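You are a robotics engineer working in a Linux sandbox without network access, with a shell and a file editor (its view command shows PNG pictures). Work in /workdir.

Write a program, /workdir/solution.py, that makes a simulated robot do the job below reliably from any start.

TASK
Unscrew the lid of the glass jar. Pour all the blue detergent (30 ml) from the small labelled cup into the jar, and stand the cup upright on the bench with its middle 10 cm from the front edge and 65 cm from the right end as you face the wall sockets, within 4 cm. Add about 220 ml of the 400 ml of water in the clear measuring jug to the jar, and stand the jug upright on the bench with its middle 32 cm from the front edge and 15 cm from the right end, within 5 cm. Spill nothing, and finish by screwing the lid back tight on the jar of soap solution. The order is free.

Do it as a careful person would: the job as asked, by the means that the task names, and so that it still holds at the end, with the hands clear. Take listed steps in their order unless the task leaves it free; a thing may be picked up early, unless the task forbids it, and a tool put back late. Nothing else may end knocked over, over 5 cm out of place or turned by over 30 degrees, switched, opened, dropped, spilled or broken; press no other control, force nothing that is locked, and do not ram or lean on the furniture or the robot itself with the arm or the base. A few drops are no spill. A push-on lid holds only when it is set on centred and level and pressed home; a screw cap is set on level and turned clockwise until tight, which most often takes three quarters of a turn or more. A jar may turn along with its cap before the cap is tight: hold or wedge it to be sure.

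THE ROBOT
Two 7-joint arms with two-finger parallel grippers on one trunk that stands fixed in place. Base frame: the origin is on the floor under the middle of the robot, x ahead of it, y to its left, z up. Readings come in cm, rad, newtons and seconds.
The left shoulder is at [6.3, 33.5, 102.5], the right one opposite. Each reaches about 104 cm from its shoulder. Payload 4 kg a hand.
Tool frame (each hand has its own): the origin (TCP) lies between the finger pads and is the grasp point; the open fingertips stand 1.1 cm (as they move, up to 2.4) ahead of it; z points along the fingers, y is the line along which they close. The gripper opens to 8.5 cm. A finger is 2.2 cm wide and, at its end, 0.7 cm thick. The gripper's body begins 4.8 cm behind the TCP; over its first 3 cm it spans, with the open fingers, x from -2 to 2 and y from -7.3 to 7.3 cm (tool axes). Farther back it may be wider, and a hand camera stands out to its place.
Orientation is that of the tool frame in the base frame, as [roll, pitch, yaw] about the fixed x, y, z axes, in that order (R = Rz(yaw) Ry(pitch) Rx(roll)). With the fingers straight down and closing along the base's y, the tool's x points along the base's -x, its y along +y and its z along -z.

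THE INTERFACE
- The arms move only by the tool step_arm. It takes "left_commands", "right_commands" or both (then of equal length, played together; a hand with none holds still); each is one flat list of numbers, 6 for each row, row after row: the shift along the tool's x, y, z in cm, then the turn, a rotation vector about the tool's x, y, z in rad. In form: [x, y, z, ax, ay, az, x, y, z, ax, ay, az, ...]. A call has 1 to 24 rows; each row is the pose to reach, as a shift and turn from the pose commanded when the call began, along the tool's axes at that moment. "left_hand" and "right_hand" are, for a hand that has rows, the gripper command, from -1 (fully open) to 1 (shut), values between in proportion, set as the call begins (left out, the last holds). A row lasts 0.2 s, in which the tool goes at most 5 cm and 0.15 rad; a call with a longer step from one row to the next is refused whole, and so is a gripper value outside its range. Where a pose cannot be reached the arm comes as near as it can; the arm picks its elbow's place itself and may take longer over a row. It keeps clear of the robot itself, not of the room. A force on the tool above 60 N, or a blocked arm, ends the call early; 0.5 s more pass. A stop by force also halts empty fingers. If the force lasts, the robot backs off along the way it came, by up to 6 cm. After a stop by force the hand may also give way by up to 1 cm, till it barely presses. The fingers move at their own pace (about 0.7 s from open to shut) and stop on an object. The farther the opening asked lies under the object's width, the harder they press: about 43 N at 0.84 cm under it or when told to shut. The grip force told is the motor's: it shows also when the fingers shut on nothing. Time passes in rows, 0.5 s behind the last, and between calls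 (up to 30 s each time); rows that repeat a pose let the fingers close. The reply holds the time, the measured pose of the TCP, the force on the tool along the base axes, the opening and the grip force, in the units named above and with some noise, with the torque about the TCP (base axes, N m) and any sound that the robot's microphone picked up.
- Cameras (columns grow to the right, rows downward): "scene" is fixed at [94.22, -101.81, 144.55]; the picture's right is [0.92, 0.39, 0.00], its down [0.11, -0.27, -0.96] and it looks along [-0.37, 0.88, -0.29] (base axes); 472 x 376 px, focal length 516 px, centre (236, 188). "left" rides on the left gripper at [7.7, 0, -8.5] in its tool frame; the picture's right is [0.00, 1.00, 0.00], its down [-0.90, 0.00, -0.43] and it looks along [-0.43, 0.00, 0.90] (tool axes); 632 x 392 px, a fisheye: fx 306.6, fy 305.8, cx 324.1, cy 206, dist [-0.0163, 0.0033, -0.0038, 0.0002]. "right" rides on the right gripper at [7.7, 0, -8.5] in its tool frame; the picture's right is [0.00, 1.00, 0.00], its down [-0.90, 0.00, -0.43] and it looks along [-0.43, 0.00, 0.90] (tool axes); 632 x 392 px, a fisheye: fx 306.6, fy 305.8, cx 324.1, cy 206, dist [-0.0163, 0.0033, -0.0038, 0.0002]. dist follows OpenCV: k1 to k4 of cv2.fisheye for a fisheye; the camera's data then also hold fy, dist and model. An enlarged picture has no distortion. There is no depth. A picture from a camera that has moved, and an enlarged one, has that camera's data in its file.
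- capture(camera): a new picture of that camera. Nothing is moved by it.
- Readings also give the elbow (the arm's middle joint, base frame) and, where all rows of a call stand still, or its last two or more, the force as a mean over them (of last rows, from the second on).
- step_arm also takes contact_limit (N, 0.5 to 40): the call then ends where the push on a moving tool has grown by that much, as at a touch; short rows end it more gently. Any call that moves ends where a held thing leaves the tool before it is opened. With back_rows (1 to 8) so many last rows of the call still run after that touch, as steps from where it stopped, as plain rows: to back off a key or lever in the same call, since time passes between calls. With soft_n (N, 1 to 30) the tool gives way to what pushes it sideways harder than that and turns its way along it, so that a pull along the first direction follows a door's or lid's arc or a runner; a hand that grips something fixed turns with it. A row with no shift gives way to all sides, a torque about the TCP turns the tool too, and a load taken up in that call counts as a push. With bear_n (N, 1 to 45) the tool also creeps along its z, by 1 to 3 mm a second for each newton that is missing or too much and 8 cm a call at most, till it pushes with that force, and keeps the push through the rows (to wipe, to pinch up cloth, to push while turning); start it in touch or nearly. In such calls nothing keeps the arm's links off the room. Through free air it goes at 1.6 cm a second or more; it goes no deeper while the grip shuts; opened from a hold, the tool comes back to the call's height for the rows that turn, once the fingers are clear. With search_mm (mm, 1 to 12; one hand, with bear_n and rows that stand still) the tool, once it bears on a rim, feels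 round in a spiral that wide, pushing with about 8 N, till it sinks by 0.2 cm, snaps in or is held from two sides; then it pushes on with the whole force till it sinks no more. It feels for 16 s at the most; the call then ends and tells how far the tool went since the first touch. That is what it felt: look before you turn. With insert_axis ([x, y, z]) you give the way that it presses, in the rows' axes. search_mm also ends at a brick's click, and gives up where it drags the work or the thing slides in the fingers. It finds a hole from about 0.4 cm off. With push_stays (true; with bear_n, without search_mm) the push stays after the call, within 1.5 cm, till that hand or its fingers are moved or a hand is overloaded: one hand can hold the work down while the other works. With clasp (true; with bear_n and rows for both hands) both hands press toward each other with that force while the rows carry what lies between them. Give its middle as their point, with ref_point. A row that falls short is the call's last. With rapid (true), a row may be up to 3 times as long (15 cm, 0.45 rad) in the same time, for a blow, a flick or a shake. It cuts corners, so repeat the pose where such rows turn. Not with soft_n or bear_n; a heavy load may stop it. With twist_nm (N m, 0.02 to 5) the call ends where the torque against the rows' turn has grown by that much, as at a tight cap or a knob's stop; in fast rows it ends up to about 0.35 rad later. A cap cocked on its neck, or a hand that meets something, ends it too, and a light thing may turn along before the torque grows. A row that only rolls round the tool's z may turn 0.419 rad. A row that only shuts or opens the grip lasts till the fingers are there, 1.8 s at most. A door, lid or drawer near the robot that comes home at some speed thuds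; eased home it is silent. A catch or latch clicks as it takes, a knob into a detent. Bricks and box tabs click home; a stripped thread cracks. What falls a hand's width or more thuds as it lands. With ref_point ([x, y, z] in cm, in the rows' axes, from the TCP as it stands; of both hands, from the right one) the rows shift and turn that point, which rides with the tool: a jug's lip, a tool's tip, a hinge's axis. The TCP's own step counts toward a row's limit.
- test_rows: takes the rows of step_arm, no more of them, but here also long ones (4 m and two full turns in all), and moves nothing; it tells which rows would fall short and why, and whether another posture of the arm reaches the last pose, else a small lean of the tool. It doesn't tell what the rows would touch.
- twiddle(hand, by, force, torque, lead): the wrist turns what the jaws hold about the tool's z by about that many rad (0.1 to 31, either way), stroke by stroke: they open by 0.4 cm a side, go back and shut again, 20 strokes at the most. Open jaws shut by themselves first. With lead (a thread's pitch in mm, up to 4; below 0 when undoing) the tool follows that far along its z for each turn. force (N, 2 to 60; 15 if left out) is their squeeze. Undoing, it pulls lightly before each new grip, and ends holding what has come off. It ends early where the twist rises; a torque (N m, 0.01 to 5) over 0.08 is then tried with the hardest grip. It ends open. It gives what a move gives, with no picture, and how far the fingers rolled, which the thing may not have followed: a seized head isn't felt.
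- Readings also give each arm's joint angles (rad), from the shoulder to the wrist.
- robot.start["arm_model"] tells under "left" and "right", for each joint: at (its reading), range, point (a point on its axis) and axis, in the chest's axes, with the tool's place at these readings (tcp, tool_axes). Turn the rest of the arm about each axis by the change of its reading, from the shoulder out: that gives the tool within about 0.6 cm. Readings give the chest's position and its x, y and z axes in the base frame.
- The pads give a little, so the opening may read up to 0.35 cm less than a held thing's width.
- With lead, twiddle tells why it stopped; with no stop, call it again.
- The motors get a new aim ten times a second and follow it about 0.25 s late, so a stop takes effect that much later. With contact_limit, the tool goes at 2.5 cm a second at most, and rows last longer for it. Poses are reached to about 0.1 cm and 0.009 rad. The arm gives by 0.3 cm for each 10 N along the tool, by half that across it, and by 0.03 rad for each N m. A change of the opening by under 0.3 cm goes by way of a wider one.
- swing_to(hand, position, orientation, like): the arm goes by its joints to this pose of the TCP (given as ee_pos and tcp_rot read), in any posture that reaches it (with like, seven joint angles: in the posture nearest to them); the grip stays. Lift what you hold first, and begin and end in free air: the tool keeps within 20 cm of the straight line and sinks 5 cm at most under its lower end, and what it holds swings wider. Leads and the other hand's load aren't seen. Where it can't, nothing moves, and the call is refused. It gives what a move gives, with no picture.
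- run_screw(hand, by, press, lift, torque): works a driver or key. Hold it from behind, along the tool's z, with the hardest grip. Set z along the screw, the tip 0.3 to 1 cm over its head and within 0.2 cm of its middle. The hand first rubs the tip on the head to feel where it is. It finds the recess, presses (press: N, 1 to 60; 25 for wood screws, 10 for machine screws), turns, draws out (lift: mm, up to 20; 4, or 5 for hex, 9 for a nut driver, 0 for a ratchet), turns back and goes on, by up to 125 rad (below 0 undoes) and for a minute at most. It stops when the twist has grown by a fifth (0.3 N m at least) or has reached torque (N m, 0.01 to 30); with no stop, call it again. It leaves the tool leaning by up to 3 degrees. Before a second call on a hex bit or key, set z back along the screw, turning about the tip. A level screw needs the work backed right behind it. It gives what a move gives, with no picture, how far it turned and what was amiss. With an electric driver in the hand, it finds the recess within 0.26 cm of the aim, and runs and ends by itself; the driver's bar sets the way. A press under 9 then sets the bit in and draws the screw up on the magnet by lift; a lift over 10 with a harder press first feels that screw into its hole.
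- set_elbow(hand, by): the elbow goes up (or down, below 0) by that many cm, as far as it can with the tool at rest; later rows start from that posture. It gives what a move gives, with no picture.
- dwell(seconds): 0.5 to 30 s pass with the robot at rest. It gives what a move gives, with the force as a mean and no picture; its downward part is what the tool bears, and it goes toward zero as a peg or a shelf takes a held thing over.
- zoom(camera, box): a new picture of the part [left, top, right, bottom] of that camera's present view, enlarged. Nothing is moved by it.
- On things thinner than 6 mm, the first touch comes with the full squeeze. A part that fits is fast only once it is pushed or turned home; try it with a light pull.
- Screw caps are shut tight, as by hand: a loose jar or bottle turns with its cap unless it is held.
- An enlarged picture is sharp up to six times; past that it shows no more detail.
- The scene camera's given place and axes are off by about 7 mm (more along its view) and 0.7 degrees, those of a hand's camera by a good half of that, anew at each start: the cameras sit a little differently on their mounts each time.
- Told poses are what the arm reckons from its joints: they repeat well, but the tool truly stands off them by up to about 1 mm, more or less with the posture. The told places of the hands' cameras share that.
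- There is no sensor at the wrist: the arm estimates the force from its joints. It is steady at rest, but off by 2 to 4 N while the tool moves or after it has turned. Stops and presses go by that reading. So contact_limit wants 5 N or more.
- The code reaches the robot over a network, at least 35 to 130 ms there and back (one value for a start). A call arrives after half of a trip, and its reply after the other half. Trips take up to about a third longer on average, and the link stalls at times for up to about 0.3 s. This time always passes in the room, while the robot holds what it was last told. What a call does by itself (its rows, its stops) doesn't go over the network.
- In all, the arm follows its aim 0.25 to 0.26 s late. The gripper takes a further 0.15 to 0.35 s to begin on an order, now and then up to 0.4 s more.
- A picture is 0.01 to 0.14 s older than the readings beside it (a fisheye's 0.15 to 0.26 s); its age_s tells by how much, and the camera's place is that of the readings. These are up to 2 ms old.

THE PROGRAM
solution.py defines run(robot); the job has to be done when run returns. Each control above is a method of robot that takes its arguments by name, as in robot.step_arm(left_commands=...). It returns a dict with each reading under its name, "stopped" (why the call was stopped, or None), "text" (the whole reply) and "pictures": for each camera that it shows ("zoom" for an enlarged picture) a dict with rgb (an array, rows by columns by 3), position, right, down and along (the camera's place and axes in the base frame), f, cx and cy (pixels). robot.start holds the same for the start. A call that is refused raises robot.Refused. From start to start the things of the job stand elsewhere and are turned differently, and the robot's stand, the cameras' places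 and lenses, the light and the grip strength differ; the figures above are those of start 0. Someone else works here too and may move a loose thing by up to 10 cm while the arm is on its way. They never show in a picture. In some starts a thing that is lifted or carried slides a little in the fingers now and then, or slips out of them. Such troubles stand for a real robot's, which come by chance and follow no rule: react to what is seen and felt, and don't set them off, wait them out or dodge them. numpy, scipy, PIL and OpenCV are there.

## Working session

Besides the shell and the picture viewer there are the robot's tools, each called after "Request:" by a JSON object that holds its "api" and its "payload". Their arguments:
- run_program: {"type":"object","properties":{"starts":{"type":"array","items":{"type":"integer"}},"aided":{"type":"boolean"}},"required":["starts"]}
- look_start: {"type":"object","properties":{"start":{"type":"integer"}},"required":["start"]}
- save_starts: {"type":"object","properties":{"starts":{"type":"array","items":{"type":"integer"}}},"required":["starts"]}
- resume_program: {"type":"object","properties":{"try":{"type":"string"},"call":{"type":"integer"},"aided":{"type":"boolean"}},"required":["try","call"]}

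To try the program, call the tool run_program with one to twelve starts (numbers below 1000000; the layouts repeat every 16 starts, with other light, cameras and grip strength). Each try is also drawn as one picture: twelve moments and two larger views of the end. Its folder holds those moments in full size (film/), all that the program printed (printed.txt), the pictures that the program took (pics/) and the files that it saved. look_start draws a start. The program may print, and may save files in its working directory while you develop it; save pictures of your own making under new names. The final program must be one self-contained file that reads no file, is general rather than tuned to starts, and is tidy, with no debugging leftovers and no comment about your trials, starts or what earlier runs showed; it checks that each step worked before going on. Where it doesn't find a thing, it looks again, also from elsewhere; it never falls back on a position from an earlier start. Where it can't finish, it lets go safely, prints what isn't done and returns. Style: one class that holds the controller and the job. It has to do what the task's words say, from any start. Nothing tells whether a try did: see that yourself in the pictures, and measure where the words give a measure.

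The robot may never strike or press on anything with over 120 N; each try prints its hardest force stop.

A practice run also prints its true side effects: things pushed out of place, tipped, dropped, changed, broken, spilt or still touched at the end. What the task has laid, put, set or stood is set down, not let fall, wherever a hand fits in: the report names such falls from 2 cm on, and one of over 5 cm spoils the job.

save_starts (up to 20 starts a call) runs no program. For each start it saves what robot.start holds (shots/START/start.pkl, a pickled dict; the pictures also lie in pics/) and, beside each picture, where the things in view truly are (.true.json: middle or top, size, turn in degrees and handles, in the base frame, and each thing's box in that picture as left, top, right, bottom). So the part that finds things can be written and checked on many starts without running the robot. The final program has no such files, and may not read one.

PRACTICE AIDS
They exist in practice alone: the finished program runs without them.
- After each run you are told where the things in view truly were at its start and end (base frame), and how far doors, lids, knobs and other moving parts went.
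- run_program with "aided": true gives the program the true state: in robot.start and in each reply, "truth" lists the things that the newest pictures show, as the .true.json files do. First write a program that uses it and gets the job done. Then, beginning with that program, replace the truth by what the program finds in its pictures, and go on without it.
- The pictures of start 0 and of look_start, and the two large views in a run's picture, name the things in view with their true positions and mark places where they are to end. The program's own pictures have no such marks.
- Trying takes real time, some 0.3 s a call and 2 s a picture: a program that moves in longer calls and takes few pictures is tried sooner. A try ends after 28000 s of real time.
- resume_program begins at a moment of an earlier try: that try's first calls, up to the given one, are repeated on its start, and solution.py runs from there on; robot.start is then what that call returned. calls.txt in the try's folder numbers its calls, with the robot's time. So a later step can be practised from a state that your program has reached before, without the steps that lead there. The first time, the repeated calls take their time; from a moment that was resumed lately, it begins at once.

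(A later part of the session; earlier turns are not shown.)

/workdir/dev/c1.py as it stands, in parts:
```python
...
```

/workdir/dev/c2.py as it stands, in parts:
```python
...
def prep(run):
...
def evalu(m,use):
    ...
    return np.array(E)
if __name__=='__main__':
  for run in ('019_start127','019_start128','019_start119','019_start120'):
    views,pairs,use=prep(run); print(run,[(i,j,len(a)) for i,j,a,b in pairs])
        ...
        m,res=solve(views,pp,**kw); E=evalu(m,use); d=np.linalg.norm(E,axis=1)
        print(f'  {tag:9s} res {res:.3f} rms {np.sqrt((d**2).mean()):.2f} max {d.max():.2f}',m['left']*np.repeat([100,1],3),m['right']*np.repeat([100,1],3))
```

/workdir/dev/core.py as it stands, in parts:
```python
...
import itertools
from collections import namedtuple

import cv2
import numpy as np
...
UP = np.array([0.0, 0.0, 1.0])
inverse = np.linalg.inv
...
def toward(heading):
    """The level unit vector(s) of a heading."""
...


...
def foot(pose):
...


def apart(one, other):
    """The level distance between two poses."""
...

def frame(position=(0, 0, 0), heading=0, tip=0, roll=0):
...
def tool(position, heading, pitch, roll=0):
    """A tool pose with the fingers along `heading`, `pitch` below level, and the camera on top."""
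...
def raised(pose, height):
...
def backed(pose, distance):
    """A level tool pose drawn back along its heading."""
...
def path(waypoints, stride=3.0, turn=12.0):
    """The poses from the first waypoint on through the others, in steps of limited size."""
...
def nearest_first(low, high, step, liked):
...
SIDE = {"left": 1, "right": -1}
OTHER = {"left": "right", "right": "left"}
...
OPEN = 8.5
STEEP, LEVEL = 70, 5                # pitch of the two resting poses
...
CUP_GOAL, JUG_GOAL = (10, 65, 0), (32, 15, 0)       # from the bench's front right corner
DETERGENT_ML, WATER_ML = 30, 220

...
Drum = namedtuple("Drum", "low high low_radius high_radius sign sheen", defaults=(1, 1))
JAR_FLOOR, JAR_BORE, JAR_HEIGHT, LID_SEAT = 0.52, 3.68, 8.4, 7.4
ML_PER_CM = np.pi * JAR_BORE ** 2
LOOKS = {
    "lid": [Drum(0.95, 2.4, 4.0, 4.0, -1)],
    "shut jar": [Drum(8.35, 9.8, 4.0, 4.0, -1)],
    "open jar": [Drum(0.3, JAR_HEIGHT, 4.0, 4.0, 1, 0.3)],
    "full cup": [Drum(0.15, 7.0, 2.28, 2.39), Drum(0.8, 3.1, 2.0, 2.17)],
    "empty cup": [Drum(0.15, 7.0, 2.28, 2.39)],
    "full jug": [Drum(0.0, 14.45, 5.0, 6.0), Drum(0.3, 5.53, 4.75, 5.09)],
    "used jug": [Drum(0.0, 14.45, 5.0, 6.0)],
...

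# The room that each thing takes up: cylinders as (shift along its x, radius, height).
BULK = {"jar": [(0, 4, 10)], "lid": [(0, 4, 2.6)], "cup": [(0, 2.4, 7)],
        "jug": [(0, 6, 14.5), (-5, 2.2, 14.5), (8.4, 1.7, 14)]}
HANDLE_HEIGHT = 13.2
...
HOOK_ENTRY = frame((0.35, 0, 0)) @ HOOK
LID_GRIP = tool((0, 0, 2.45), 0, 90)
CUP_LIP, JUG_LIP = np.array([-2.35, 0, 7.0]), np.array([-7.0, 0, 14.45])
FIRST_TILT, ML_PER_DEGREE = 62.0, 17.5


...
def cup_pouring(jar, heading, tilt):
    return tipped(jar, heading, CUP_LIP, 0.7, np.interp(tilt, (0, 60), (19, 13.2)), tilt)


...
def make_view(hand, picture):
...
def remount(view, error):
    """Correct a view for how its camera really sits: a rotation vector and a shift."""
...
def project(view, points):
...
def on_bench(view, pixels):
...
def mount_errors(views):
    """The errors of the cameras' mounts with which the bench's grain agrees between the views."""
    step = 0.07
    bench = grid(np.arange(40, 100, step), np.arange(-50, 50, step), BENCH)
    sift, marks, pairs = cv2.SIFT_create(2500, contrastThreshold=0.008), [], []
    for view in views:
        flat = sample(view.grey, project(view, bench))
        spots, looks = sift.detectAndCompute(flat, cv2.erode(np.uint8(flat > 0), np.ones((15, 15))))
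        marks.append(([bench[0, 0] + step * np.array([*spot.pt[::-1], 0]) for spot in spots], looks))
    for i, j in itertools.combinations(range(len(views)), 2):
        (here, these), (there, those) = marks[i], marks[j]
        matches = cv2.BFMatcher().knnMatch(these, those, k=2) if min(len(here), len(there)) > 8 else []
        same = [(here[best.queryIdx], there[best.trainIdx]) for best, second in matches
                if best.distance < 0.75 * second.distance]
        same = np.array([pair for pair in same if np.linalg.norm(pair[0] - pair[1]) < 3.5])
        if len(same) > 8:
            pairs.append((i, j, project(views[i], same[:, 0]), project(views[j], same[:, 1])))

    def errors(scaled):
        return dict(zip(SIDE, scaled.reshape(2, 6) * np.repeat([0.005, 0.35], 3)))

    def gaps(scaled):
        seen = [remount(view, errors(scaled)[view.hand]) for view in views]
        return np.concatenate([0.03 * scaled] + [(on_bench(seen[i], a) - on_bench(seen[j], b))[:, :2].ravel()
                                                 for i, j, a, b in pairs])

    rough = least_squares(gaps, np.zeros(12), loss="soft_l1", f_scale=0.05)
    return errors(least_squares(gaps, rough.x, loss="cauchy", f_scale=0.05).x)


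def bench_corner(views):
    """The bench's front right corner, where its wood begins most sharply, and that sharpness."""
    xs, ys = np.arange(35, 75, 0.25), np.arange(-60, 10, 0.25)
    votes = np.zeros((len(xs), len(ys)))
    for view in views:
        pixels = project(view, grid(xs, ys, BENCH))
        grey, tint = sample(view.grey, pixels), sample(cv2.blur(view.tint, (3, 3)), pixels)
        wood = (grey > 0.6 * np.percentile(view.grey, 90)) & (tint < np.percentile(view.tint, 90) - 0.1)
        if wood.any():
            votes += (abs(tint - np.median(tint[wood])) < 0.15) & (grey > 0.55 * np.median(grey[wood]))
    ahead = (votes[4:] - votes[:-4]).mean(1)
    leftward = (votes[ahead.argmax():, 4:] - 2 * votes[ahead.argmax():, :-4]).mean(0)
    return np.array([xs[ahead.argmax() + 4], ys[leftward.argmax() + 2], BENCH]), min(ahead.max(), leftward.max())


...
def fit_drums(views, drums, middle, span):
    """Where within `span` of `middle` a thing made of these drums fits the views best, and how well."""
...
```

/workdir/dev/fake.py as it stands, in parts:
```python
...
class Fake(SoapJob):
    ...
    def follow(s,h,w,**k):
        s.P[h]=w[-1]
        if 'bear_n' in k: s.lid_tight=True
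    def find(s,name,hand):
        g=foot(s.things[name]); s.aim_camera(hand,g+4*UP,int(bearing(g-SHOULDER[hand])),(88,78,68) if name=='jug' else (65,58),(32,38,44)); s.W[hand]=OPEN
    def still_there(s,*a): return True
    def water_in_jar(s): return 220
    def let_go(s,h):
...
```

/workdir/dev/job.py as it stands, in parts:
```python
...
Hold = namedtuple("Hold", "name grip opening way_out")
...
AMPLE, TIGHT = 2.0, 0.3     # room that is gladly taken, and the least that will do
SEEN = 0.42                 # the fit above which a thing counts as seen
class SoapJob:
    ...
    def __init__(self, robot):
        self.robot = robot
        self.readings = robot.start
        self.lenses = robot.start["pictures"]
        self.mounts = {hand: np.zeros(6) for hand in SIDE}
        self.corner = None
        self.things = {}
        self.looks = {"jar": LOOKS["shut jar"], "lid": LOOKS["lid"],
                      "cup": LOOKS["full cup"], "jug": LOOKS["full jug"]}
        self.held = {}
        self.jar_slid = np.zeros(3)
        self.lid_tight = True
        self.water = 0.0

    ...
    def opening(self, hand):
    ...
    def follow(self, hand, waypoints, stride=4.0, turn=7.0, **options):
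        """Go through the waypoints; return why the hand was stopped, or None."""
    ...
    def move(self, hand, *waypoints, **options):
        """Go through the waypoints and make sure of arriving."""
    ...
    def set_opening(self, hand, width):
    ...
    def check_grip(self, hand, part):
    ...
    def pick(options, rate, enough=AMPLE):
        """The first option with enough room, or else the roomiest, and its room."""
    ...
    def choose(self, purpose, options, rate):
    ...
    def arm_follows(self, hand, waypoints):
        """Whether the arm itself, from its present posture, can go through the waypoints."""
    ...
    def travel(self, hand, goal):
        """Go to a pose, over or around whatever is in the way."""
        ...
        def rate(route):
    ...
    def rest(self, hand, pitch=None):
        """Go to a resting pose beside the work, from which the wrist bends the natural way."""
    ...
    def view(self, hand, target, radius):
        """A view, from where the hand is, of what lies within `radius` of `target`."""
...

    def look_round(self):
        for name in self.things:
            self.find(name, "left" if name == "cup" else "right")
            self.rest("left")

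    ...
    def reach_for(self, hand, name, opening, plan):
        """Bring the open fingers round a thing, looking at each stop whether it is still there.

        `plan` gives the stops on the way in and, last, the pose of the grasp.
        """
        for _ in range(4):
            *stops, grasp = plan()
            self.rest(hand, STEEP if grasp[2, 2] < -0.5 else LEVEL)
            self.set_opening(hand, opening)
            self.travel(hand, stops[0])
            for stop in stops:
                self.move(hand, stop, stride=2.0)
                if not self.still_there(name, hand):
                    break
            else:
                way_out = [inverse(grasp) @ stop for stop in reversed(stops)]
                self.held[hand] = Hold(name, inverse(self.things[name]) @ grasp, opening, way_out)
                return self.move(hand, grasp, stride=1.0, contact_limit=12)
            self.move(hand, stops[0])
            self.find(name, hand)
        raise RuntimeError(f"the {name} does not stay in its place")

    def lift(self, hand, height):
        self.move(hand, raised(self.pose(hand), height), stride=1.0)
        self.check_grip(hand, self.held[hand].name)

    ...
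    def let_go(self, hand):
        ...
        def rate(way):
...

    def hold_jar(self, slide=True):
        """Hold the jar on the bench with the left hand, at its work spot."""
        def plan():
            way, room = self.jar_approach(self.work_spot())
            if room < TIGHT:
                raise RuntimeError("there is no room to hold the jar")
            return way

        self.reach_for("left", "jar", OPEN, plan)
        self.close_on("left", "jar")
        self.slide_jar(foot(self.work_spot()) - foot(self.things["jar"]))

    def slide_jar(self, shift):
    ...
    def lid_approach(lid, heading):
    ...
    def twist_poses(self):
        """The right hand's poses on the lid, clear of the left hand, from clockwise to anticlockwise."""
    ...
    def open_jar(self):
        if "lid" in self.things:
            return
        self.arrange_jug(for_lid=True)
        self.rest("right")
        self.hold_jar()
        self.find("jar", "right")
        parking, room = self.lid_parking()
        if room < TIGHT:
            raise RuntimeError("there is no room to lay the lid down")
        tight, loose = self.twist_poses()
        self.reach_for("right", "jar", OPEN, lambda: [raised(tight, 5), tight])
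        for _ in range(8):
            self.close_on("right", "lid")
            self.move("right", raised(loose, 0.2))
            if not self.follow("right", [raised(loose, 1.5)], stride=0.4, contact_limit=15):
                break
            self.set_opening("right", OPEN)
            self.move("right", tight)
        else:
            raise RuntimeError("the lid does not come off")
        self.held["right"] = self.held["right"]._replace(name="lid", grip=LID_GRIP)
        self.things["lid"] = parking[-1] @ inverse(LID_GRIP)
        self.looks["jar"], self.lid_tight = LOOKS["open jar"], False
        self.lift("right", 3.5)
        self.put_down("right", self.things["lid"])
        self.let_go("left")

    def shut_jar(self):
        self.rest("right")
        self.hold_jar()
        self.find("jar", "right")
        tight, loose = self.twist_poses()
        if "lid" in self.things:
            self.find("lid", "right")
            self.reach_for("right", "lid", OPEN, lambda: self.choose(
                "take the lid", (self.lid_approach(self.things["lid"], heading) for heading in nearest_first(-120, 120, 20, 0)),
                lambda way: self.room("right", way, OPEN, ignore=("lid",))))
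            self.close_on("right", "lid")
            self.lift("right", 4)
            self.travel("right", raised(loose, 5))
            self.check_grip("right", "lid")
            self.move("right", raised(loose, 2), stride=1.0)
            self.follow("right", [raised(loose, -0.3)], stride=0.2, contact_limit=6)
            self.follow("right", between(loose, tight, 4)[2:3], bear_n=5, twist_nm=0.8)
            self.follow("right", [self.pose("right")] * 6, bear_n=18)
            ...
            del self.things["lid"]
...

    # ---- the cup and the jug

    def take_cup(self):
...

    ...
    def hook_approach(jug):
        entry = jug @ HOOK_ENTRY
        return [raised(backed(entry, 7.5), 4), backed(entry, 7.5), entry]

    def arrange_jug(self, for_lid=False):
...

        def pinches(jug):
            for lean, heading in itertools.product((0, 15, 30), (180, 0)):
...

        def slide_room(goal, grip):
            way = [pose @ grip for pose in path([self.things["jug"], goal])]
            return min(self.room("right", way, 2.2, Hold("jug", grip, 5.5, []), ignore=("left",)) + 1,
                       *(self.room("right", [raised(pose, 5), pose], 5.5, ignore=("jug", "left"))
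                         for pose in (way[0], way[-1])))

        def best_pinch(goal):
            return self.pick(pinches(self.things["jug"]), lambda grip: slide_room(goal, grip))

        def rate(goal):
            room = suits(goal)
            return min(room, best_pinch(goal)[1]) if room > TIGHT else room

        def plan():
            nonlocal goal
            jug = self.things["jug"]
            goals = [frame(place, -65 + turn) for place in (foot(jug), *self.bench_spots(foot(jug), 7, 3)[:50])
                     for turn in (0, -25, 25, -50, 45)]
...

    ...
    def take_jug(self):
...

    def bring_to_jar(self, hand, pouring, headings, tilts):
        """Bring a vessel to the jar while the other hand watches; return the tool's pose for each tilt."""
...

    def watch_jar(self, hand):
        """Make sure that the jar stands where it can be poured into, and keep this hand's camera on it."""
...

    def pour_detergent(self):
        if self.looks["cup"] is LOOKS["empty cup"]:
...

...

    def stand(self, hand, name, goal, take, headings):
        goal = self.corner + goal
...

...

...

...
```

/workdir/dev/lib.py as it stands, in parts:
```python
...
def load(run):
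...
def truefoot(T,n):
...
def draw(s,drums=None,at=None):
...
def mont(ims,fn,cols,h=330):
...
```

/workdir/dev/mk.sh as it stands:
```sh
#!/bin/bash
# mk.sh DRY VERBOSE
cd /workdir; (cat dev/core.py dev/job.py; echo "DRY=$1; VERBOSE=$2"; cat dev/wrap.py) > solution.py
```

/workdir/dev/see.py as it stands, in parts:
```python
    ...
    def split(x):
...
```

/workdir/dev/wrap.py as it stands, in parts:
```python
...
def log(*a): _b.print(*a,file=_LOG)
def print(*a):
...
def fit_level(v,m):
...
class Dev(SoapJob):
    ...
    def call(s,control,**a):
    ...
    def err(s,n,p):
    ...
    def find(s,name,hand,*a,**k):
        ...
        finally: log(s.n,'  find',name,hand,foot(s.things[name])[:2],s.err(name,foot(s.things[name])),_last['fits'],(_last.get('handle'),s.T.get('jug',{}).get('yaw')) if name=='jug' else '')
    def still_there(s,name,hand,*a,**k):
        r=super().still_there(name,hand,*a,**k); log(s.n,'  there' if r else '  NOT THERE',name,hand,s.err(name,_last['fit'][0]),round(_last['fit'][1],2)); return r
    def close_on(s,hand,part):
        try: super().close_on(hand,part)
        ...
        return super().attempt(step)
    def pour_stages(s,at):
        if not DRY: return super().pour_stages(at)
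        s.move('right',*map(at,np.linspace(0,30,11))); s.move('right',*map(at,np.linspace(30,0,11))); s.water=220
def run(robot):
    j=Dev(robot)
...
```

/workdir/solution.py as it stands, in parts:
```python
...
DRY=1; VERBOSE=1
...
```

```bash
cd /workdir/dev && cat > c3.py <<'E'
exec(open('c2.py').read().split("if __name__=='__main__':\n  for run")[0])
def solve(views,pairs,sp=0,sr=0,w=0.5,cap=1e9):
    n=len(views)
    def errors(x): return dict(zip(SIDE,x[:12].reshape(2,6)*np.repeat([0.005,0.35],3)))
    def gaps(x):
        own=x[12:].reshape(n,6)*np.repeat([sr,sp],3) if sp else np.zeros((n,6))
        seen=[remount(v,errors(x)[v.hand]+o) for v,o in zip(views,own)]
        return np.concatenate([w*x]+[(project(seen[j],on_bench(seen[i],a))-b).ravel() for i,j,a,b in pairs])
    pairs=[(i,j,a[::int(len(a)//cap)+1],b[::int(len(a)//cap)+1]) for i,j,a,b in pairs]
    r=least_squares(gaps,np.zeros(12+(6*n if sp else 0)),loss='soft_l1',f_scale=0.6); r=least_squares(gaps,r.x,loss='cauchy',f_scale=0.8)
    return errors(r.x),np.median(abs(r.fun)),r.x
if __name__=='__main__':
  for run in ('019_start127','019_start128','019_start119','019_start120'):
    views,pairs,use=prep(run); print(run)
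    for tag,pp,kw in (('px',pairs,{}),('px cap',pairs,dict(cap=60)),('nuis',pairs,dict(sp=0.05,sr=0.001,cap=150)),('nuis t',pairs,dict(sp=0.03,sr=0.0003,cap=150))):
        m,res,x=solve(views,pp,**kw); E=evalu(m,use); d=np.linalg.norm(E,axis=1)
        print(f'  {tag:9s} res {res:.3f} rms {np.sqrt((d**2).mean()):.2f} max {d.max():.2f}',m['left']*np.repeat([100,1],3),m['right']*np.repeat([100,1],3),x[12:].reshape(-1,6).std(0) if len(x)>12 else '')
    print('  ',[(k[0],n,s['hand'][0],*e.round(2).tolist()) for (k,n,s),e in zip(use,E)])
E
time python3 c3.py
```

```text
019_start127
  px        res 0.300 rms 0.17 max 0.26 [ 0.06 -0.49  0.31 -0.38 -0.37 -0.87] [ 0.05  0.18  0.2  -0.16 -0.05  0.03] 
  px cap    res 0.465 rms 0.21 max 0.31 [-0.24 -0.61  0.5  -0.35 -0.5  -0.74] [ 0.03  0.12  0.14 -0.14 -0.06  0.01] 
  nuis      res 0.177 rms 0.13 max 0.20 [ 0.05 -0.44  0.38 -0.4  -0.34 -0.68] [-0.18 -0.21 -0.05  0.02 -0.14 -0.12] [0.79 0.74 0.38 0.36 0.62 0.19]
  nuis t    res 0.180 rms 0.14 max 0.21 [ 0.12 -0.48  0.4  -0.4  -0.35 -0.64] [-0.18 -0.24 -0.03  0.03 -0.15 -0.08] [2.22 1.63 0.93 0.51 1.08 0.43]
   [('f', 'cup', 'l', 0.07, -0.03), ('f', 'jug', 'r', 0.03, 0.15), ('f', 'jar', 'r', -0.17, 0.09), ('t', 'jar', 'l', 0.13, -0.01), ('N', 'jar', 'l', 0.07, 0.05), ('f', 'jar', 'l', -0.11, -0.03), ('t', 'jar', 'l', 0.01, 0.03), ('t', 'jar', 'r', -0.07, 0.03), ('t', 'cup', 'l', 0.17, -0.13), ('t', 'cup', 'l', 0.17, -0.13), ('f', 'lid', 'r', -0.17, 0.11), ('t', 'lid', 'r', -0.03, 0.01)]
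019_start128
  px        res 0.335 rms 0.13 max 0.19 [-0.52  0.54 -0.25 -0.05 -0.26  0.63] [-0.33 -0.52 -0.13 -0.24  0.21 -0.49] 
  px cap    res 0.453 rms 0.14 max 0.20 [-0.55  0.65 -0.15 -0.11 -0.27  0.72] [-0.34 -0.58 -0.13 -0.22  0.21 -0.5 ] 
  nuis      res 0.168 rms 0.12 max 0.19 [-0.27  0.65 -0.29 -0.12 -0.15  0.79] [-0.43 -0.67 -0.19 -0.17  0.16 -0.59] [0.78 0.52 0.17 0.34 0.45 0.35]
  nuis t    res 0.171 rms 0.12 max 0.17 [-0.27  0.66 -0.29 -0.12 -0.15  0.8 ] [-0.5  -0.68 -0.2  -0.17  0.16 -0.6 ] [2.59 1.03 0.47 0.41 0.94 0.6 ]
   [('f', 'cup', 'l', 0.03, -0.03), ('f', 'jug', 'r', 0.03, 0.15), ('f', 'jar', 'r', -0.15, -0.03), ('t', 'jar', 'l', 0.09, -0.01), ('t', 'jar', 'l', -0.17, -0.01), ('t', 'jar', 'r', 0.03, 0.01), ('t', 'cup', 'l', 0.07, -0.09), ('t', 'cup', 'l', 0.09, -0.05)]
019_start119
  px        res 0.329 rms 0.24 max 0.34 [-0.07 -0.51 -0.46 -0.09 -0.04 -0.27] [ 0.13 -0.02  0.5   0.    0.25 -0.33] 
  px cap    res 0.366 rms 0.24 max 0.35 [-0.05 -0.51 -0.34 -0.09 -0.02 -0.31] [ 0.17  0.09  0.52 -0.06  0.27 -0.34] 
  nuis      res 0.177 rms 0.17 max 0.25 [-0.2  -0.66 -0.29 -0.   -0.07 -0.32] [-0.2  -0.21  0.36  0.08  0.08 -0.22] [0.69 0.47 0.56 0.51 0.35 0.4 ]
  nuis t    res 0.178 rms 0.17 max 0.25 [-0.18 -0.66 -0.3  -0.01 -0.07 -0.32] [-0.24 -0.18  0.36  0.06  0.08 -0.24] [1.29 0.56 1.4  1.19 0.54 0.66]
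   [('f', 'cup', 'l', -0.09, 0.05), ('f', 'jug', 'r', -0.11, -0.03), ('f', 'jar', 'r', -0.23, -0.11)]
019_start120
  px        res 0.324 rms 0.21 max 0.25 [-0.22  0.3  -0.1   0.01  0.04 -0.07] [-0.08 -0.24 -0.23  0.19  0.12  0.6 ] 
  px cap    res 0.334 rms 0.21 max 0.25 [-0.16  0.22 -0.12  0.04  0.07 -0.05] [-0.03 -0.3  -0.24  0.22  0.14  0.58] 
  nuis      res 0.192 rms 0.17 max 0.24 [ 0.06  0.5  -0.04 -0.11  0.16  0.05] [-0.09 -0.27 -0.08  0.18  0.11  0.53] [0.52 0.37 0.2  0.41 0.32 0.38]
  nuis t    res 0.194 rms 0.17 max 0.24 [ 0.05  0.49 -0.07 -0.1   0.15  0.03] [-0.11 -0.26 -0.1   0.19  0.11  0.51] [0.56 0.29 0.49 0.58 0.75 0.63]
   [('f', 'cup', 'l', 0.05, -0.11), ('f', 'jug', 'r', 0.11, -0.21), ('f', 'jar', 'r', 0.05, -0.13)]
real	0m11.600s
user	0m21.234s
sys	0m0.254s
```

```bash
cd /workdir/dev && python3 - <<'E'
s=open('core.py').read()
a=s.index("        if len(same) > 8:\n"); b=s.index("def bench_corner")
s=s[:a]+'''        if len(same) > 8:
            same = same[::len(same) // 150 + 1]
            pairs.append((i, j, project(views[i], same[:, 0]), project(views[j], same[:, 1])))

    # Beside the two mounts, each view has a small error of its own, from the arm's posture.
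    usual = np.repeat([(0.005, 0.35)] * 2 + [(0.0007, 0.04)] * len(views), 3, axis=1)

    def gaps(scaled):
        errors = usual * scaled.reshape(usual.shape)
        mounts = dict(zip(SIDE, errors))
        seen = [remount(view, mounts[view.hand] + own) for view, own in zip(views, errors[2:])]
        return np.concatenate([0.5 * scaled] + [(project(seen[j], on_bench(seen[i], here)) - there).ravel()
                                                for i, j, here, there in pairs])

    rough = least_squares(gaps, np.zeros(usual.size), loss="soft_l1", f_scale=0.6)
    fine = least_squares(gaps, rough.x, loss="cauchy", f_scale=0.8)
    return dict(zip(SIDE, usual * fine.x.reshape(usual.shape)))


'''+s[b:]
s=s.replace('[Drum(0.95, 2.4, 4.0, 4.0, -1)]','[Drum(1.15, 2.5, 4.0, 4.0, -1)]').replace('[Drum(8.35, 9.8, 4.0, 4.0, -1)]','[Drum(LID_SEAT + 1.15, LID_SEAT + 2.5, 4.0, 4.0, -1)]')
open('core.py','w').write(s)
E
cat >> lib.py <<'E'
import re,os
def obs(run,recal=True):
    S=load(run); out=[]
    if recal:
        fn=f'/tmp/m2_{run}.pkl'
        if not os.path.exists(fn): pickle.dump(mount_errors([make_view(s['hand'],s['pic']) for n,s in S.items() if n<=16]),open(fn,'wb'))
        m=pickle.load(open(fn,'rb'))
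        for s in S.values(): s['view']=remount(make_view(s['hand'],s['pic']),m[s['hand']])
    for l in open(f'/workdir/runs/{run}/log.txt'):
        m=re.match(r'(\d+)\s+(find|there|NOT THERE) (\w+) (\w+)',l)
        if m and int(m[1]) in S: out.append((int(m[1]),m[2],m[3],S[int(m[1])]))
    return S,out
E
cat > c4.py <<'E'
exec(open('lib.py').read())
D=[]
for r,ns in (('019_start119',(26,38,67)),('019_start128',(26,49,38,151,154)),('019_start127',(26,48,200,38,171,174)),('019_start120',(26,38))):
    S,O=obs(r); D+=[(r[-3:],n,S[n]) for n in ns]
def test(tag,drums):
    print(tag,end=': ')
    for r,n,s in D:
        t=truefoot(s['T'],'jug'); p,sc=fit_drums([s['view']],drums,t,3); e=p-t; h=toward(s['T']['jug']['yaw'])
        print(f'{e@h:.2f},{e@np.cross(UP,h):.2f}/{sc:.2f}'.replace('0.','.'),end=' ')
    print()
print([(r,n) for r,n,s in D])
test('both',LOOKS['full jug']); test('water',LOOKS['full jug'][1:]); test('wall',LOOKS['full jug'][:1])
test('w5.2',[Drum(0.3,5.53,4.75,5.2)]);test('w5.3',[Drum(0.3,5.53,4.85,5.3)]); test('wall6.2',[Drum(0,14.45,5,6.2)])
ims=[draw(s,LOOKS['full jug'],truefoot(s['T'],'jug'))[140:500,140:500] for r,n,s in D if n in(26,200)]
mont(ims[:4],'/tmp/m.png',4,360)
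E
python3 c4.py
```

```text
[('119', 26), ('119', 38), ('119', 67), ('128', 26), ('128', 49), ('128', 38), ('128', 151), ('128', 154), ('127', 26), ('127', 48), ('127', 200), ('127', 38), ('127', 171), ('127', 174), ('120', 26), ('120', 38)]
both: .05,-.11/.61 -.12,-.21/.56 -.11,-.11/.49 -.07,-.14/.64 -.11,.05/.66 -.08,-.13/.52 -.04,.09/.31 -.09,.06/.23 -.05,-.15/.63 -.29,-.08/.66 -.26,-.05/.66 -.00,-.11/.50 -.24,-.03/.36 -.27,-.04/.36 -.01,-.24/.67 -.04,-.24/.40 
water: .05,-.11/.73 -.12,-.23/.74 -.11,-.11/.65 -.05,-.14/.75 -.08,.05/.75 -.06,-.12/.76 .05,.11/.45 .08,.19/.26 -.03,-.15/.79 -.25,-.05/.79 -.24,-.05/.79 -.03,-.13/.80 -.24,-.03/.56 -.16,-.05/.53 .00,-.25/.76 -.02,-.25/.49 
wall: .03,-.11/.49 -.12,-.21/.38 -.05,-.12/.34 -.08,-.13/.54 -.11,.05/.57 3.35,-.00/.25 -.40,.54/.30 -.42,.63/.27 -.07,-.14/.47 -.31,-.09/.55 -.28,-.05/.54 3.28,-1.26/.22 -.54,.43/.27 -.63,.47/.27 -.05,-.22/.58 -.10,-.26/.32 
w5.2: .05,-.11/.79 -.10,-.17/.81 -.09,-.11/.81 -.07,-.14/.74 -.08,.05/.73 -.04,-.12/.74 .03,.01/.45 .11,.22/.26 -.03,-.15/.77 -.25,-.05/.77 -.22,-.04/.79 -.00,-.11/.75 -.18,-.08/.57 -.16,-.05/.53 .00,-.25/.80 -.12,-.26/.50 
w5.3: .05,-.11/.68 -.07,-.13/.69 -.07,-.10/.64 -.07,-.14/.58 -.09,.06/.57 .10,-.14/.45 -.18,.13/.45 -.08,.23/.29 -.03,-.13/.59 -.25,-.05/.59 -.21,.00/.63 .18,-.13/.44 -.20,.06/.55 -.25,-.01/.50 .02,-.26/.67 -.25,-.24/.42 
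wall6.2: -.28,.30/.25 -.23,-.00/.24 -.28,-.22/.27 -.30,-.26/.28 -.13,.35/.30 3.58,-.31/.21 -.43,.54/.29 -.47,.61/.27 -.18,.09/.23 -.41,.15/.32 -.31,-.35/.30 3.02,-2.42/.17 -.57,.42/.26 -.64,.49/.27 -.10,-.46/.33 -.34,-.27/.25 
```

View /tmp/m.png

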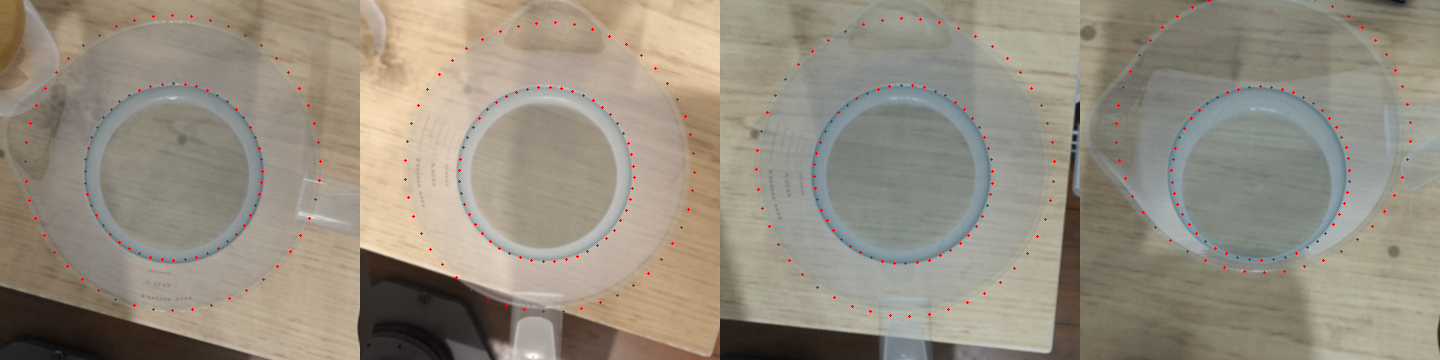

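```bash
cd /workdir/dev && cp job.py job_v1.py && python3 - <<'E'
def rep(s,a,b):
    assert s.count(a)==1,(s.count(a),a); return s.replace(a,b)
def cut(s,a,b,new):
    i=s.index(a); j=s.index(b,i); return s[:i]+new+s[j:]
c=open('core.py').read()
c=cut(c,'    "full jug":','\n# The room that','''}
''')
c=rep(c,'DETERGENT_ML, WATER_ML = 30, 220','DETERGENT_ML, WATER_ML, JUG_ML = 30, 220, 400')
c=rep(c,'FIRST_TILT, ML_PER_DEGREE = 62.0, 17.5\n','''JUG_ONSET, ML_PER_DEGREE = 54.5, 17.5                   # the tilt at which water runs, and how much


def jug_look(millilitres):
    level = np.interp(millilitres, (0, 269, 400), (0.3, 3.89, 5.53))
    return [Drum(0.3, level, 4.75, 4.75 + 0.07 * level)]


def jar_look(millilitres):
    return [Drum(JAR_FLOOR, JAR_FLOOR + millilitres / ML_PER_CM, JAR_BORE, JAR_BORE)]
''')
c=rep(c,'CUP_LIP, 0.7,','CUP_LIP, 0.3,')
open('core.py','w').write(c)
s=open('job.py').read()
s=rep(s,'LOOKS["full jug"]}','jug_look(JUG_ML)}')
s=cut(s,'    def still_there','    def look_round','''    def sighting(self, name, hand):
        """How far from its known place the hand, from where it is, sees a thing; None if it is not there."""
        known = foot(self.things[name])
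        place, score = fit_drums([self.view(hand, known + 5 * UP, 12)], self.looks[name], known, 4)
        return place - known if score > SEEN / 2 and np.linalg.norm(place - known) < 0.7 else None

    def confirm(self, name, hand):
        shift = self.sighting(name, hand)
        if shift is None:
            raise RuntimeError(f"the {name} is no longer in its place")
        self.things[name] = frame(shift) @ self.things[name]

''')
s=cut(s,'        for _ in range(4):\n            *stops','    def lift','''        sure = False
        for _ in range(4):
            *stops, grasp = plan()
            known = self.things[name]
            self.rest(hand, STEEP if grasp[2, 2] < -0.5 else LEVEL)
            self.set_opening(hand, opening)
            self.travel(hand, stops[0])
            for stop in stops:
                self.move(hand, stop, stride=2.0)
                shift = np.zeros(3) if sure else self.sighting(name, hand)
                if shift is None:
                    break
            else:
                way_out = [inverse(grasp) @ stop for stop in reversed(stops)]
                self.held[hand] = Hold(name, inverse(known) @ grasp, opening, way_out)
                self.things[name] = known if name == "jug" else frame(shift) @ known
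                grasp = self.things[name] @ self.held[hand].grip
                return self.move(hand, grasp @ way_out[0], grasp, stride=1.0, contact_limit=12)
            self.move(hand, stops[0])
            self.find(name, hand)
            sure = apart(known, self.things[name]) < 0.5
        raise RuntimeError(f"the {name} does not stay in its place")

''')
s=rep(s,'def hold_jar(self, slide=True)','def hold_jar(self)')
s=cut(s,'    def shut_jar','    # ---- the cup and the jug','''    def take_lid(self):
        def plan():
            ways = (self.lid_approach(self.things["lid"], heading) for heading in nearest_first(-120, 120, 20, 0))
            return self.choose("take the lid", ways, lambda way: self.room("right", way, OPEN, ignore=("lid",)))

        self.reach_for("right", "lid", OPEN, plan)
        self.close_on("right", "lid")
        self.lift("right", 4)

    def screw_on(self):
        """Set the lid on the jar, and turn and press it till it clicks home and turns no more."""
        loose = self.twist_poses()[1]
        self.travel("right", raised(loose, 5))
        self.check_grip("right", "lid")
        self.follow("right", [raised(loose, -0.3)], stride=0.25, contact_limit=6)
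        for stroke in range(5):
            if stroke:
                self.set_opening("right", OPEN)
                self.move("right", raised(loose, 0.1))
                self.close_on("right", "lid")
                self.follow("right", [self.pose("right")] * 2, bear_n=18, search_mm=4)
            self.follow("right", [self.pose("right") @ frame(heading=60)], bear_n=5, twist_nm=0.8)
            self.follow("right", [self.pose("right")] * 6, bear_n=20)
            stopped = self.follow("right", [self.pose("right") @ frame(heading=20)], turn=2.0, bear_n=12, twist_nm=0.6)
            if stopped and self.lid_tight:
                return
        raise RuntimeError("the lid does not get tight")

    def shut_jar(self):
        self.rest("right")
        self.hold_jar()
        if "lid" in self.things:
            self.rest("right", STEEP)
            self.travel("right", raised(self.twist_poses()[1], 5))
            self.confirm("jar", "right")
            self.take_lid()
            self.screw_on()
            del self.things["lid"]
            self.looks["jar"] = LOOKS["shut jar"]
            self.let_go("right")
            self.rest("right")
        self.slide_jar(-self.jar_slid)
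        self.let_go("left")

''')
s=rep(s,'[raised(backed(entry, 7.5), 4), backed','[raised(backed(entry, 10), 9), backed')
s=cut(s,'        def pinches(jug):','        def rate(goal):','''        def slide_room(goal, grip):
            way = [pose @ grip for pose in path([self.things["jug"], goal], 5.0, 20.0)]
            room = min(self.room("right", way, 2.2, Hold("jug", grip, 5.5, []), ignore=("left",)) + 1,
                       *(self.room("right", [raised(pose, 5), pose], 5.5, ignore=("jug", "left"))
                         for pose in (way[0], way[-1])))
            if room > TIGHT and not self.arm_follows("right", [raised(way[0], 5), *way, raised(way[-1], 5)]):
                return 0
            return room

        def best_pinch(goal):
            return self.pick(PINCHES, lambda grip: slide_room(goal, grip))

''')
s=rep(s,'''            nonlocal goal
''','''            nonlocal goal
            self.rest("right", STEEP)
''')
s=cut(s,'    def bring_to_jar','    def watch_jar','''    @contextmanager
    def over_jar(self, hand, pouring, headings, tilts):
        """Hold a vessel over the jar while the other hand watches; yield a function that tilts it.

        Whatever happens meanwhile, the vessel is turned upright again before it leaves the jar.
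        """
        def poses(heading, tilts):
            return [pouring(jar, heading, tilt) @ hold.grip for tilt in tilts]

        def tilt_to(tilt, rows, stay=0):
            present = np.degrees(np.arccos(min(1, (self.pose(hand) @ inverse(hold.grip))[2, 2])))
            self.move(hand, *poses(side, [*np.linspace(present, tilt, rows + 1)[1:], *[tilt] * stay]))
            self.check_grip(hand, hold.name)

        jar, hold = self.things["jar"], self.held[hand]
        side = self.choose("pour", headings, lambda side: self.room(hand, poses(side, tilts), ignore=("jar", "lid")))
        self.travel(hand, *poses(side, [0]))
        self.confirm("jar", OTHER[hand])
        self.check_grip(hand, hold.name)
        if not self.arm_follows(hand, poses(side, tilts)):
            raise RuntimeError("the wrist cannot pour from this posture")
        try:
            yield tilt_to
        finally:
            tilt_to(0, 22)

''')
s=cut(s,'    def pour_detergent','    def stand(self','''    def contents(self, hand):
        """The millilitres of blue liquid that this hand sees in the jar."""
        jar = foot(self.things["jar"])
        for _ in range(4):
            level, sharpness = fit_level(self.view(hand, jar + 4 * UP, 9), jar)
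            if sharpness > 0.3:
                millilitres = (level - JAR_FLOOR) * ML_PER_CM
                self.looks["jar"] = jar_look(millilitres)
                return millilitres
        raise RuntimeError("the level in the jar is not to be seen")

    def pour_detergent(self):
        self.watch_jar("right")
        self.take_cup()
        with self.over_jar("left", cup_pouring, nearest_first(20, 130, 10, 68), range(0, 126, 25)) as tilt_to:
            tilt_to(55, 11)
            tilt_to(125, 24)
            self.looks.update(cup=LOOKS["empty cup"], jar=jar_look(DETERGENT_ML))
            self.call("dwell", seconds=5)
        if self.contents("right") < 0.75 * DETERGENT_ML:
            raise RuntimeError("too little detergent is in the jar")

    def pour_water(self):
        self.watch_jar("left")
        self.water = self.contents("left") - DETERGENT_ML
        if self.water < WATER_ML - 10:
            self.take_jug()
            with self.over_jar("right", jug_pouring, nearest_first(-130, -10, 5, -66), range(0, 73, 12)) as tilt_to:
                self.pour_stages(tilt_to)
        if self.water < WATER_ML - 10:
            raise RuntimeError("too little water is in the jar")

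    def pour_stages(self, tilt_to):
        """Pour part of the water, learn from the level how far to tilt for the rest, and top up."""
        onset = JUG_ONSET
        tilt_to(onset - 5, 17)
        for _ in range(6):
            missing = WATER_ML - self.water
            if missing < 10:
                break
            aim = WATER_ML if missing < 120 else self.water + 0.65 * missing
            tilt = onset + aim / ML_PER_DEGREE
            tilt_to(tilt, 12, stay=11)
            tilt_to(tilt - 8, 4)
            before, self.water = self.water, self.contents("left") - DETERGENT_ML
            self.looks["jug"] = jug_look(JUG_ML - self.water)
            onset = tilt - self.water / ML_PER_DEGREE if self.water > before + 5 else onset + 1

''')
open('job.py','w').write(s)
c=open('core.py').read()
c=rep(c,'from collections import namedtuple\n','from collections import namedtuple\nfrom contextlib import contextmanager\n')
c=rep(c,'LID_GRIP = tool','''PINCHES = [frame((8.8, 0, HANDLE_HEIGHT), tip=lean) @ tool((0, 0, 0), heading, 90)     # the handle from above
           for lean in (0, -18, 18) for heading in (180, 0)]
LID_GRIP = tool''')
open('core.py','w').write(c)
w=open('wrap.py').read()
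w=cut(w,'    def still_there','    def close_on','''    def sighting(s,name,hand,*a,**k):
        r=super().sighting(name,hand,*a,**k); log(s.n,'  there' if r is not None else '  NOT THERE',name,hand,s.err(name,_last['fit'][0]),round(_last['fit'][1],2)); return r
''')
w=cut(w,'    def pour_stages','def run(robot)','''    def pour_stages(s,tilt_to):
        def t(tilt,*a,**k): tilt_to(tilt,*a,**k); log(s.n,'  tilt',round(tilt,1),'water',round(s.water),s.opening('right'),s.readings['right_contact_force'],s.T.get('jug',{}).get('tilt'))
        if not DRY: return super().pour_stages(t)
        t(30,10); s.water=220
''')
open('wrap.py','w').write(w)
f=open('fake.py').read()
f=rep(f,'''    def still_there(s,*a): return True
    def water_in_jar(s): return 220''','''    def sighting(s,*a): return np.zeros(3)
    def contents(s,h): return 250 if 'right' in s.held else 30''').replace("if 'bear_n' in k: s.lid_tight=True","if 'bear_n' in k: s.lid_tight=True; return 'x'")
open('fake.py','w').write(f)
E
python3 fake.py | cut -c1-250; cd ..; dev/mk.sh 1 1
```

```text
0 2s handle@14/90 >jug[ 7. 13.]-40 jar@-10/10 lid@-50/90 >lid[19. 20.]0 >jar[13. 32.]0 cup@-50/15 (pour 70 5.5) >cup[10. 65.]40 jug@50/-0 (pour -65 5.4) >jug[32. 15.]-80 jar@-10/10 lid@-80/90 >lid[-45.  33.]0 >jar[13. 32.]0 
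1 2s handle@-10/90 >jug[7. 7.]-65 jar@-20/10 lid@-60/90 >lid[18. 16.]0 >jar[11. 28.]0 cup@-50/15 (pour 70 5.7) >cup[10. 65.]40 jug@25/-0 (pour -65 5.8) >jug[32. 15.]-80 jar@-20/10 lid@-60/90 >lid[-50.  43.]0 >jar[11. 28.]0 
2 2s handle@153/72 >jug[7. 7.]-65 jar@-20/10 lid@-60/90 >lid[ 7. 22.]-40 >jar[ 8. 36.]0 cup@-40/15 (pour 70 7.9) >cup[10. 65.]40 jug@25/-0 (pour -65 8.6) >jug[32. 15.]-80 jar@-20/10 lid@-40/90 >lid[-55.  43.]0 >jar[12. 37.]0 
3 2s handle@105/90 >jug[10. 13.]-65 jar@-20/10 lid@-60/90 >lid[19. 24.]0 >jar[12. 36.]0 cup@-50/15 (pour 70 8.1) >cup[10. 65.]40 jug@25/-0 (pour -65 6.1) >jug[32. 15.]-80 jar@-20/10 lid@20/90 >lid[-50.  43.]0 >jar[12. 36.]0 
4 2s handle@153/72 >jug[7. 7.]-65 jar@-20/10 lid@-60/90 >lid[18. 18.]-80 >jar[14. 30.]0 cup@-40/15 (pour 70 6.2) >cup[10. 65.]40 jug@25/-0 (pour -65 6.8) >jug[32. 15.]-80 jar@-20/10 lid@-60/90 >lid[-50.  43.]0 >jar[14. 30.]0 
5 4s handle@82/72 >jug[19. 10.]-115 jar@-20/10 lid@-60/90 >lid[ 6. 16.]-80 >jar[ 6. 30.]0 cup@-40/15 (pour 70 7.8) >cup[10. 65.]40 jug@-25/-0 (pour -65 7.7) >jug[32. 15.]-80 jar@-20/10 lid@-40/90 >lid[-55.  33.]0 >jar[10. 31.]0 
6 4s handle@67/90 >jug[ 7. 13.]-40 jar@-10/10 lid@-50/90 >lid[16. 24.]0 >jar[ 9. 34.]0 cup@-50/15 (pour 70 6.4) >cup[10. 65.]40 jug@50/-0 (pour -65 6.9) >jug[32. 15.]-80 jar@-10/10 lid@0/90 >lid[-50.  33.]0 >jar[12. 36.]0 
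7 4s handle@92/72 >jug[19. 13.]-115 jar@-20/10 lid@-60/90 >lid[ 6. 19.]-80 >jar[ 8. 32.]0 cup@-40/15 (pour 70 8.3) >cup[10. 65.]40 jug@-25/-0 (pour -65 8.5) >jug[32. 15.]-80 jar@-20/10 lid@-40/90 >lid[-55.  38.]0 >jar[14. 35.]0 
8 2s handle@-149/72 >jug[ 8. 17.]-40 jar@-20/10 lid@-60/90 >lid[18. 26.]0 >jar[10. 38.]0 cup@-50/15 (pour 70 7.0) >cup[10. 65.]40 jug@50/-0 (pour -65 7.3) >jug[32. 15.]-80 jar@-20/10 lid@0/90 >lid[-50.  38.]0 >jar[12. 38.]0 
9 2s handle@8/90 >jug[10. 10.]-65 jar@-20/10 lid@-60/90 >lid[19. 20.]0 >jar[12. 30.]0 cup@-40/15 (pour 70 6.5) >cup[10. 65.]40 jug@25/-0 (pour -65 6.3) >jug[32. 15.]-80 jar@-20/10 lid@-80/90 >lid[-50.  43.]0 >jar[12. 30.]0 
10 2s handle@-3/90 >jug[13.  7.]-65 jar@-10/10 lid@-50/90 >lid[ 8. 24.]-40 >jar[ 8. 36.]0 cup@-40/15 (pour 70 5.9) >cup[10. 65.]40 jug@25/-0 (pour -65 6.6) >jug[32. 15.]-80 jar@-10/10 lid@-40/90 >lid[-50.  33.]0 >jar[13. 39.]0 
11 1s handle@-53/90 >jug[11. 11.]-65 jar@-20/10 lid@-60/90 >lid[12. 26.]-40 >jar[13. 39.]0 cup@10/15 (pour 70 7.2) >cup[10. 65.]40 jug@25/-0 (pour -65 4.1) >jug[32. 15.]-80 jar@-20/10 lid@-40/90 >lid[-45.  43.]0 >jar[13. 39.]0 
12 3s handle@19/90 >jug[16.  7.]-65 jar@-10/10 lid@-50/90 >lid[12. 24.]-40 >jar[14. 37.]0 cup@-50/15 (pour 70 6.8) >cup[10. 65.]40 jug@25/-0 (pour -65 4.1) >jug[32. 15.]-80 jar@-10/10 lid@-40/90 >lid[-45.  38.]0 >jar[14. 37.]0 
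13 1s handle@113/72 >jug[19. 10.]-65 jar@-20/10 lid@-60/90 >lid[ 6. 16.]-80 >jar[10. 29.]0 cup@-50/15 (pour 70 6.6) >cup[10. 65.]40 jug@25/-0 (pour -65 2.1) >jug[32. 15.]-80 jar@-20/10 lid@-60/90 >lid[-45.  33.]0 >jar[10. 29.]0 
14 1s handle@101/90 >jug[7. 7.]-65 jar@-20/10 lid@-60/90 >lid[18. 16.]0 >jar[12. 29.]0 cup@-50/15 (pour 70 6.4) >cup[10. 65.]40 jug@25/-0 (pour -60 3.6) >jug[32. 15.]-80 jar@-20/10 lid@-60/90 >lid[-45.  43.]0 >jar[12. 29.]0 
15 5s handle@7/72 >jug[19. 10.]-115 jar@-20/10 lid@-60/90 >lid[ 6. 19.]-80 >jar[ 8. 32.]0 cup@-40/15 (pour 70 8.3) >cup[10. 65.]40 jug@-25/-0 (pour -65 8.5) >jug[32. 15.]-80 jar@-20/10 lid@-40/90 >lid[-55.  38.]0 >jar[12. 32.]0 
```

```bash
cd /workdir/dev && cat > ed.py <<'E'
def rep(s,a,b):
    assert s.count(a)==1,(s.count(a),a); return s.replace(a,b)
def cut(s,a,b,new):
    i=s.index(a); j=s.index(b,i); return s[:i]+new+s[j:]
E
python3 - <<'E'
from ed import *
s=open('job.py').read()
s=rep(s,'''        tight, loose = self.twist_poses()
        self.reach_for("right", "jar", OPEN, lambda: [raised(tight, 5), tight])
''','''        self.reach_for("right", "jar", OPEN, lambda: [raised(self.twist_poses()[0], height) for height in (5, 0)])
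        tight, loose = self.twist_poses()
''')
open('job.py','w').write(s)
E
cat > sum.py <<'E'
import sys,glob,re
for d in sorted(sum((glob.glob(f'/workdir/runs/{a}*') for a in sys.argv[1:]),[])):
    L=open(d+'/log.txt').read().splitlines(); worst={}; out=[]
    for l in L:
        m=re.match(r'\d+\s+(find|there) (\w+) (\w+) (?:\[[^]]*\] (?=\[[^]]*\] \[))?\[([^]]*)\] (\[[^]]*\]|[\d.]+)',l)
        if m:
            try: e=sum(float(x)**2 for x in m[4].split())**.5; sc=float(m[5].strip('[]').split(',')[-1])
            except ValueError: out.append(l); continue
            k=m[1][0]+m[2]; w=worst.get(k,(0,9)); worst[k]=(max(w[0],e),min(w[1],sc))
            if ',' in m[5]: out.append(l)
        elif re.search('NOT THERE|MOVED|SLID|PRINT|END|STOP|search_mm',l) and 'torque grew' not in l: out.append(l)
    print('##',d.split('/')[-1],' '.join(f'{k}{e:.2f}/{s:.2f}'.replace('0.','.') for k,(e,s) in worst.items()),'short',sum('SHORT' in l for l in L),'swing',sum('SWING' in l for l in L),'grips',' '.join(l.split()[3] for l in L if ' grip ' in l and 'PRINT' not in l and 'STOP' not in l),'lev',' '.join(l.split('level')[1].strip() for l in L if ' level [' in l))
    for l in out[:14]: print('  ',re.sub(' +',' ',l)[:200])
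E
cd ..; dev/mk.sh 1 1
```

```text
(no output)
```

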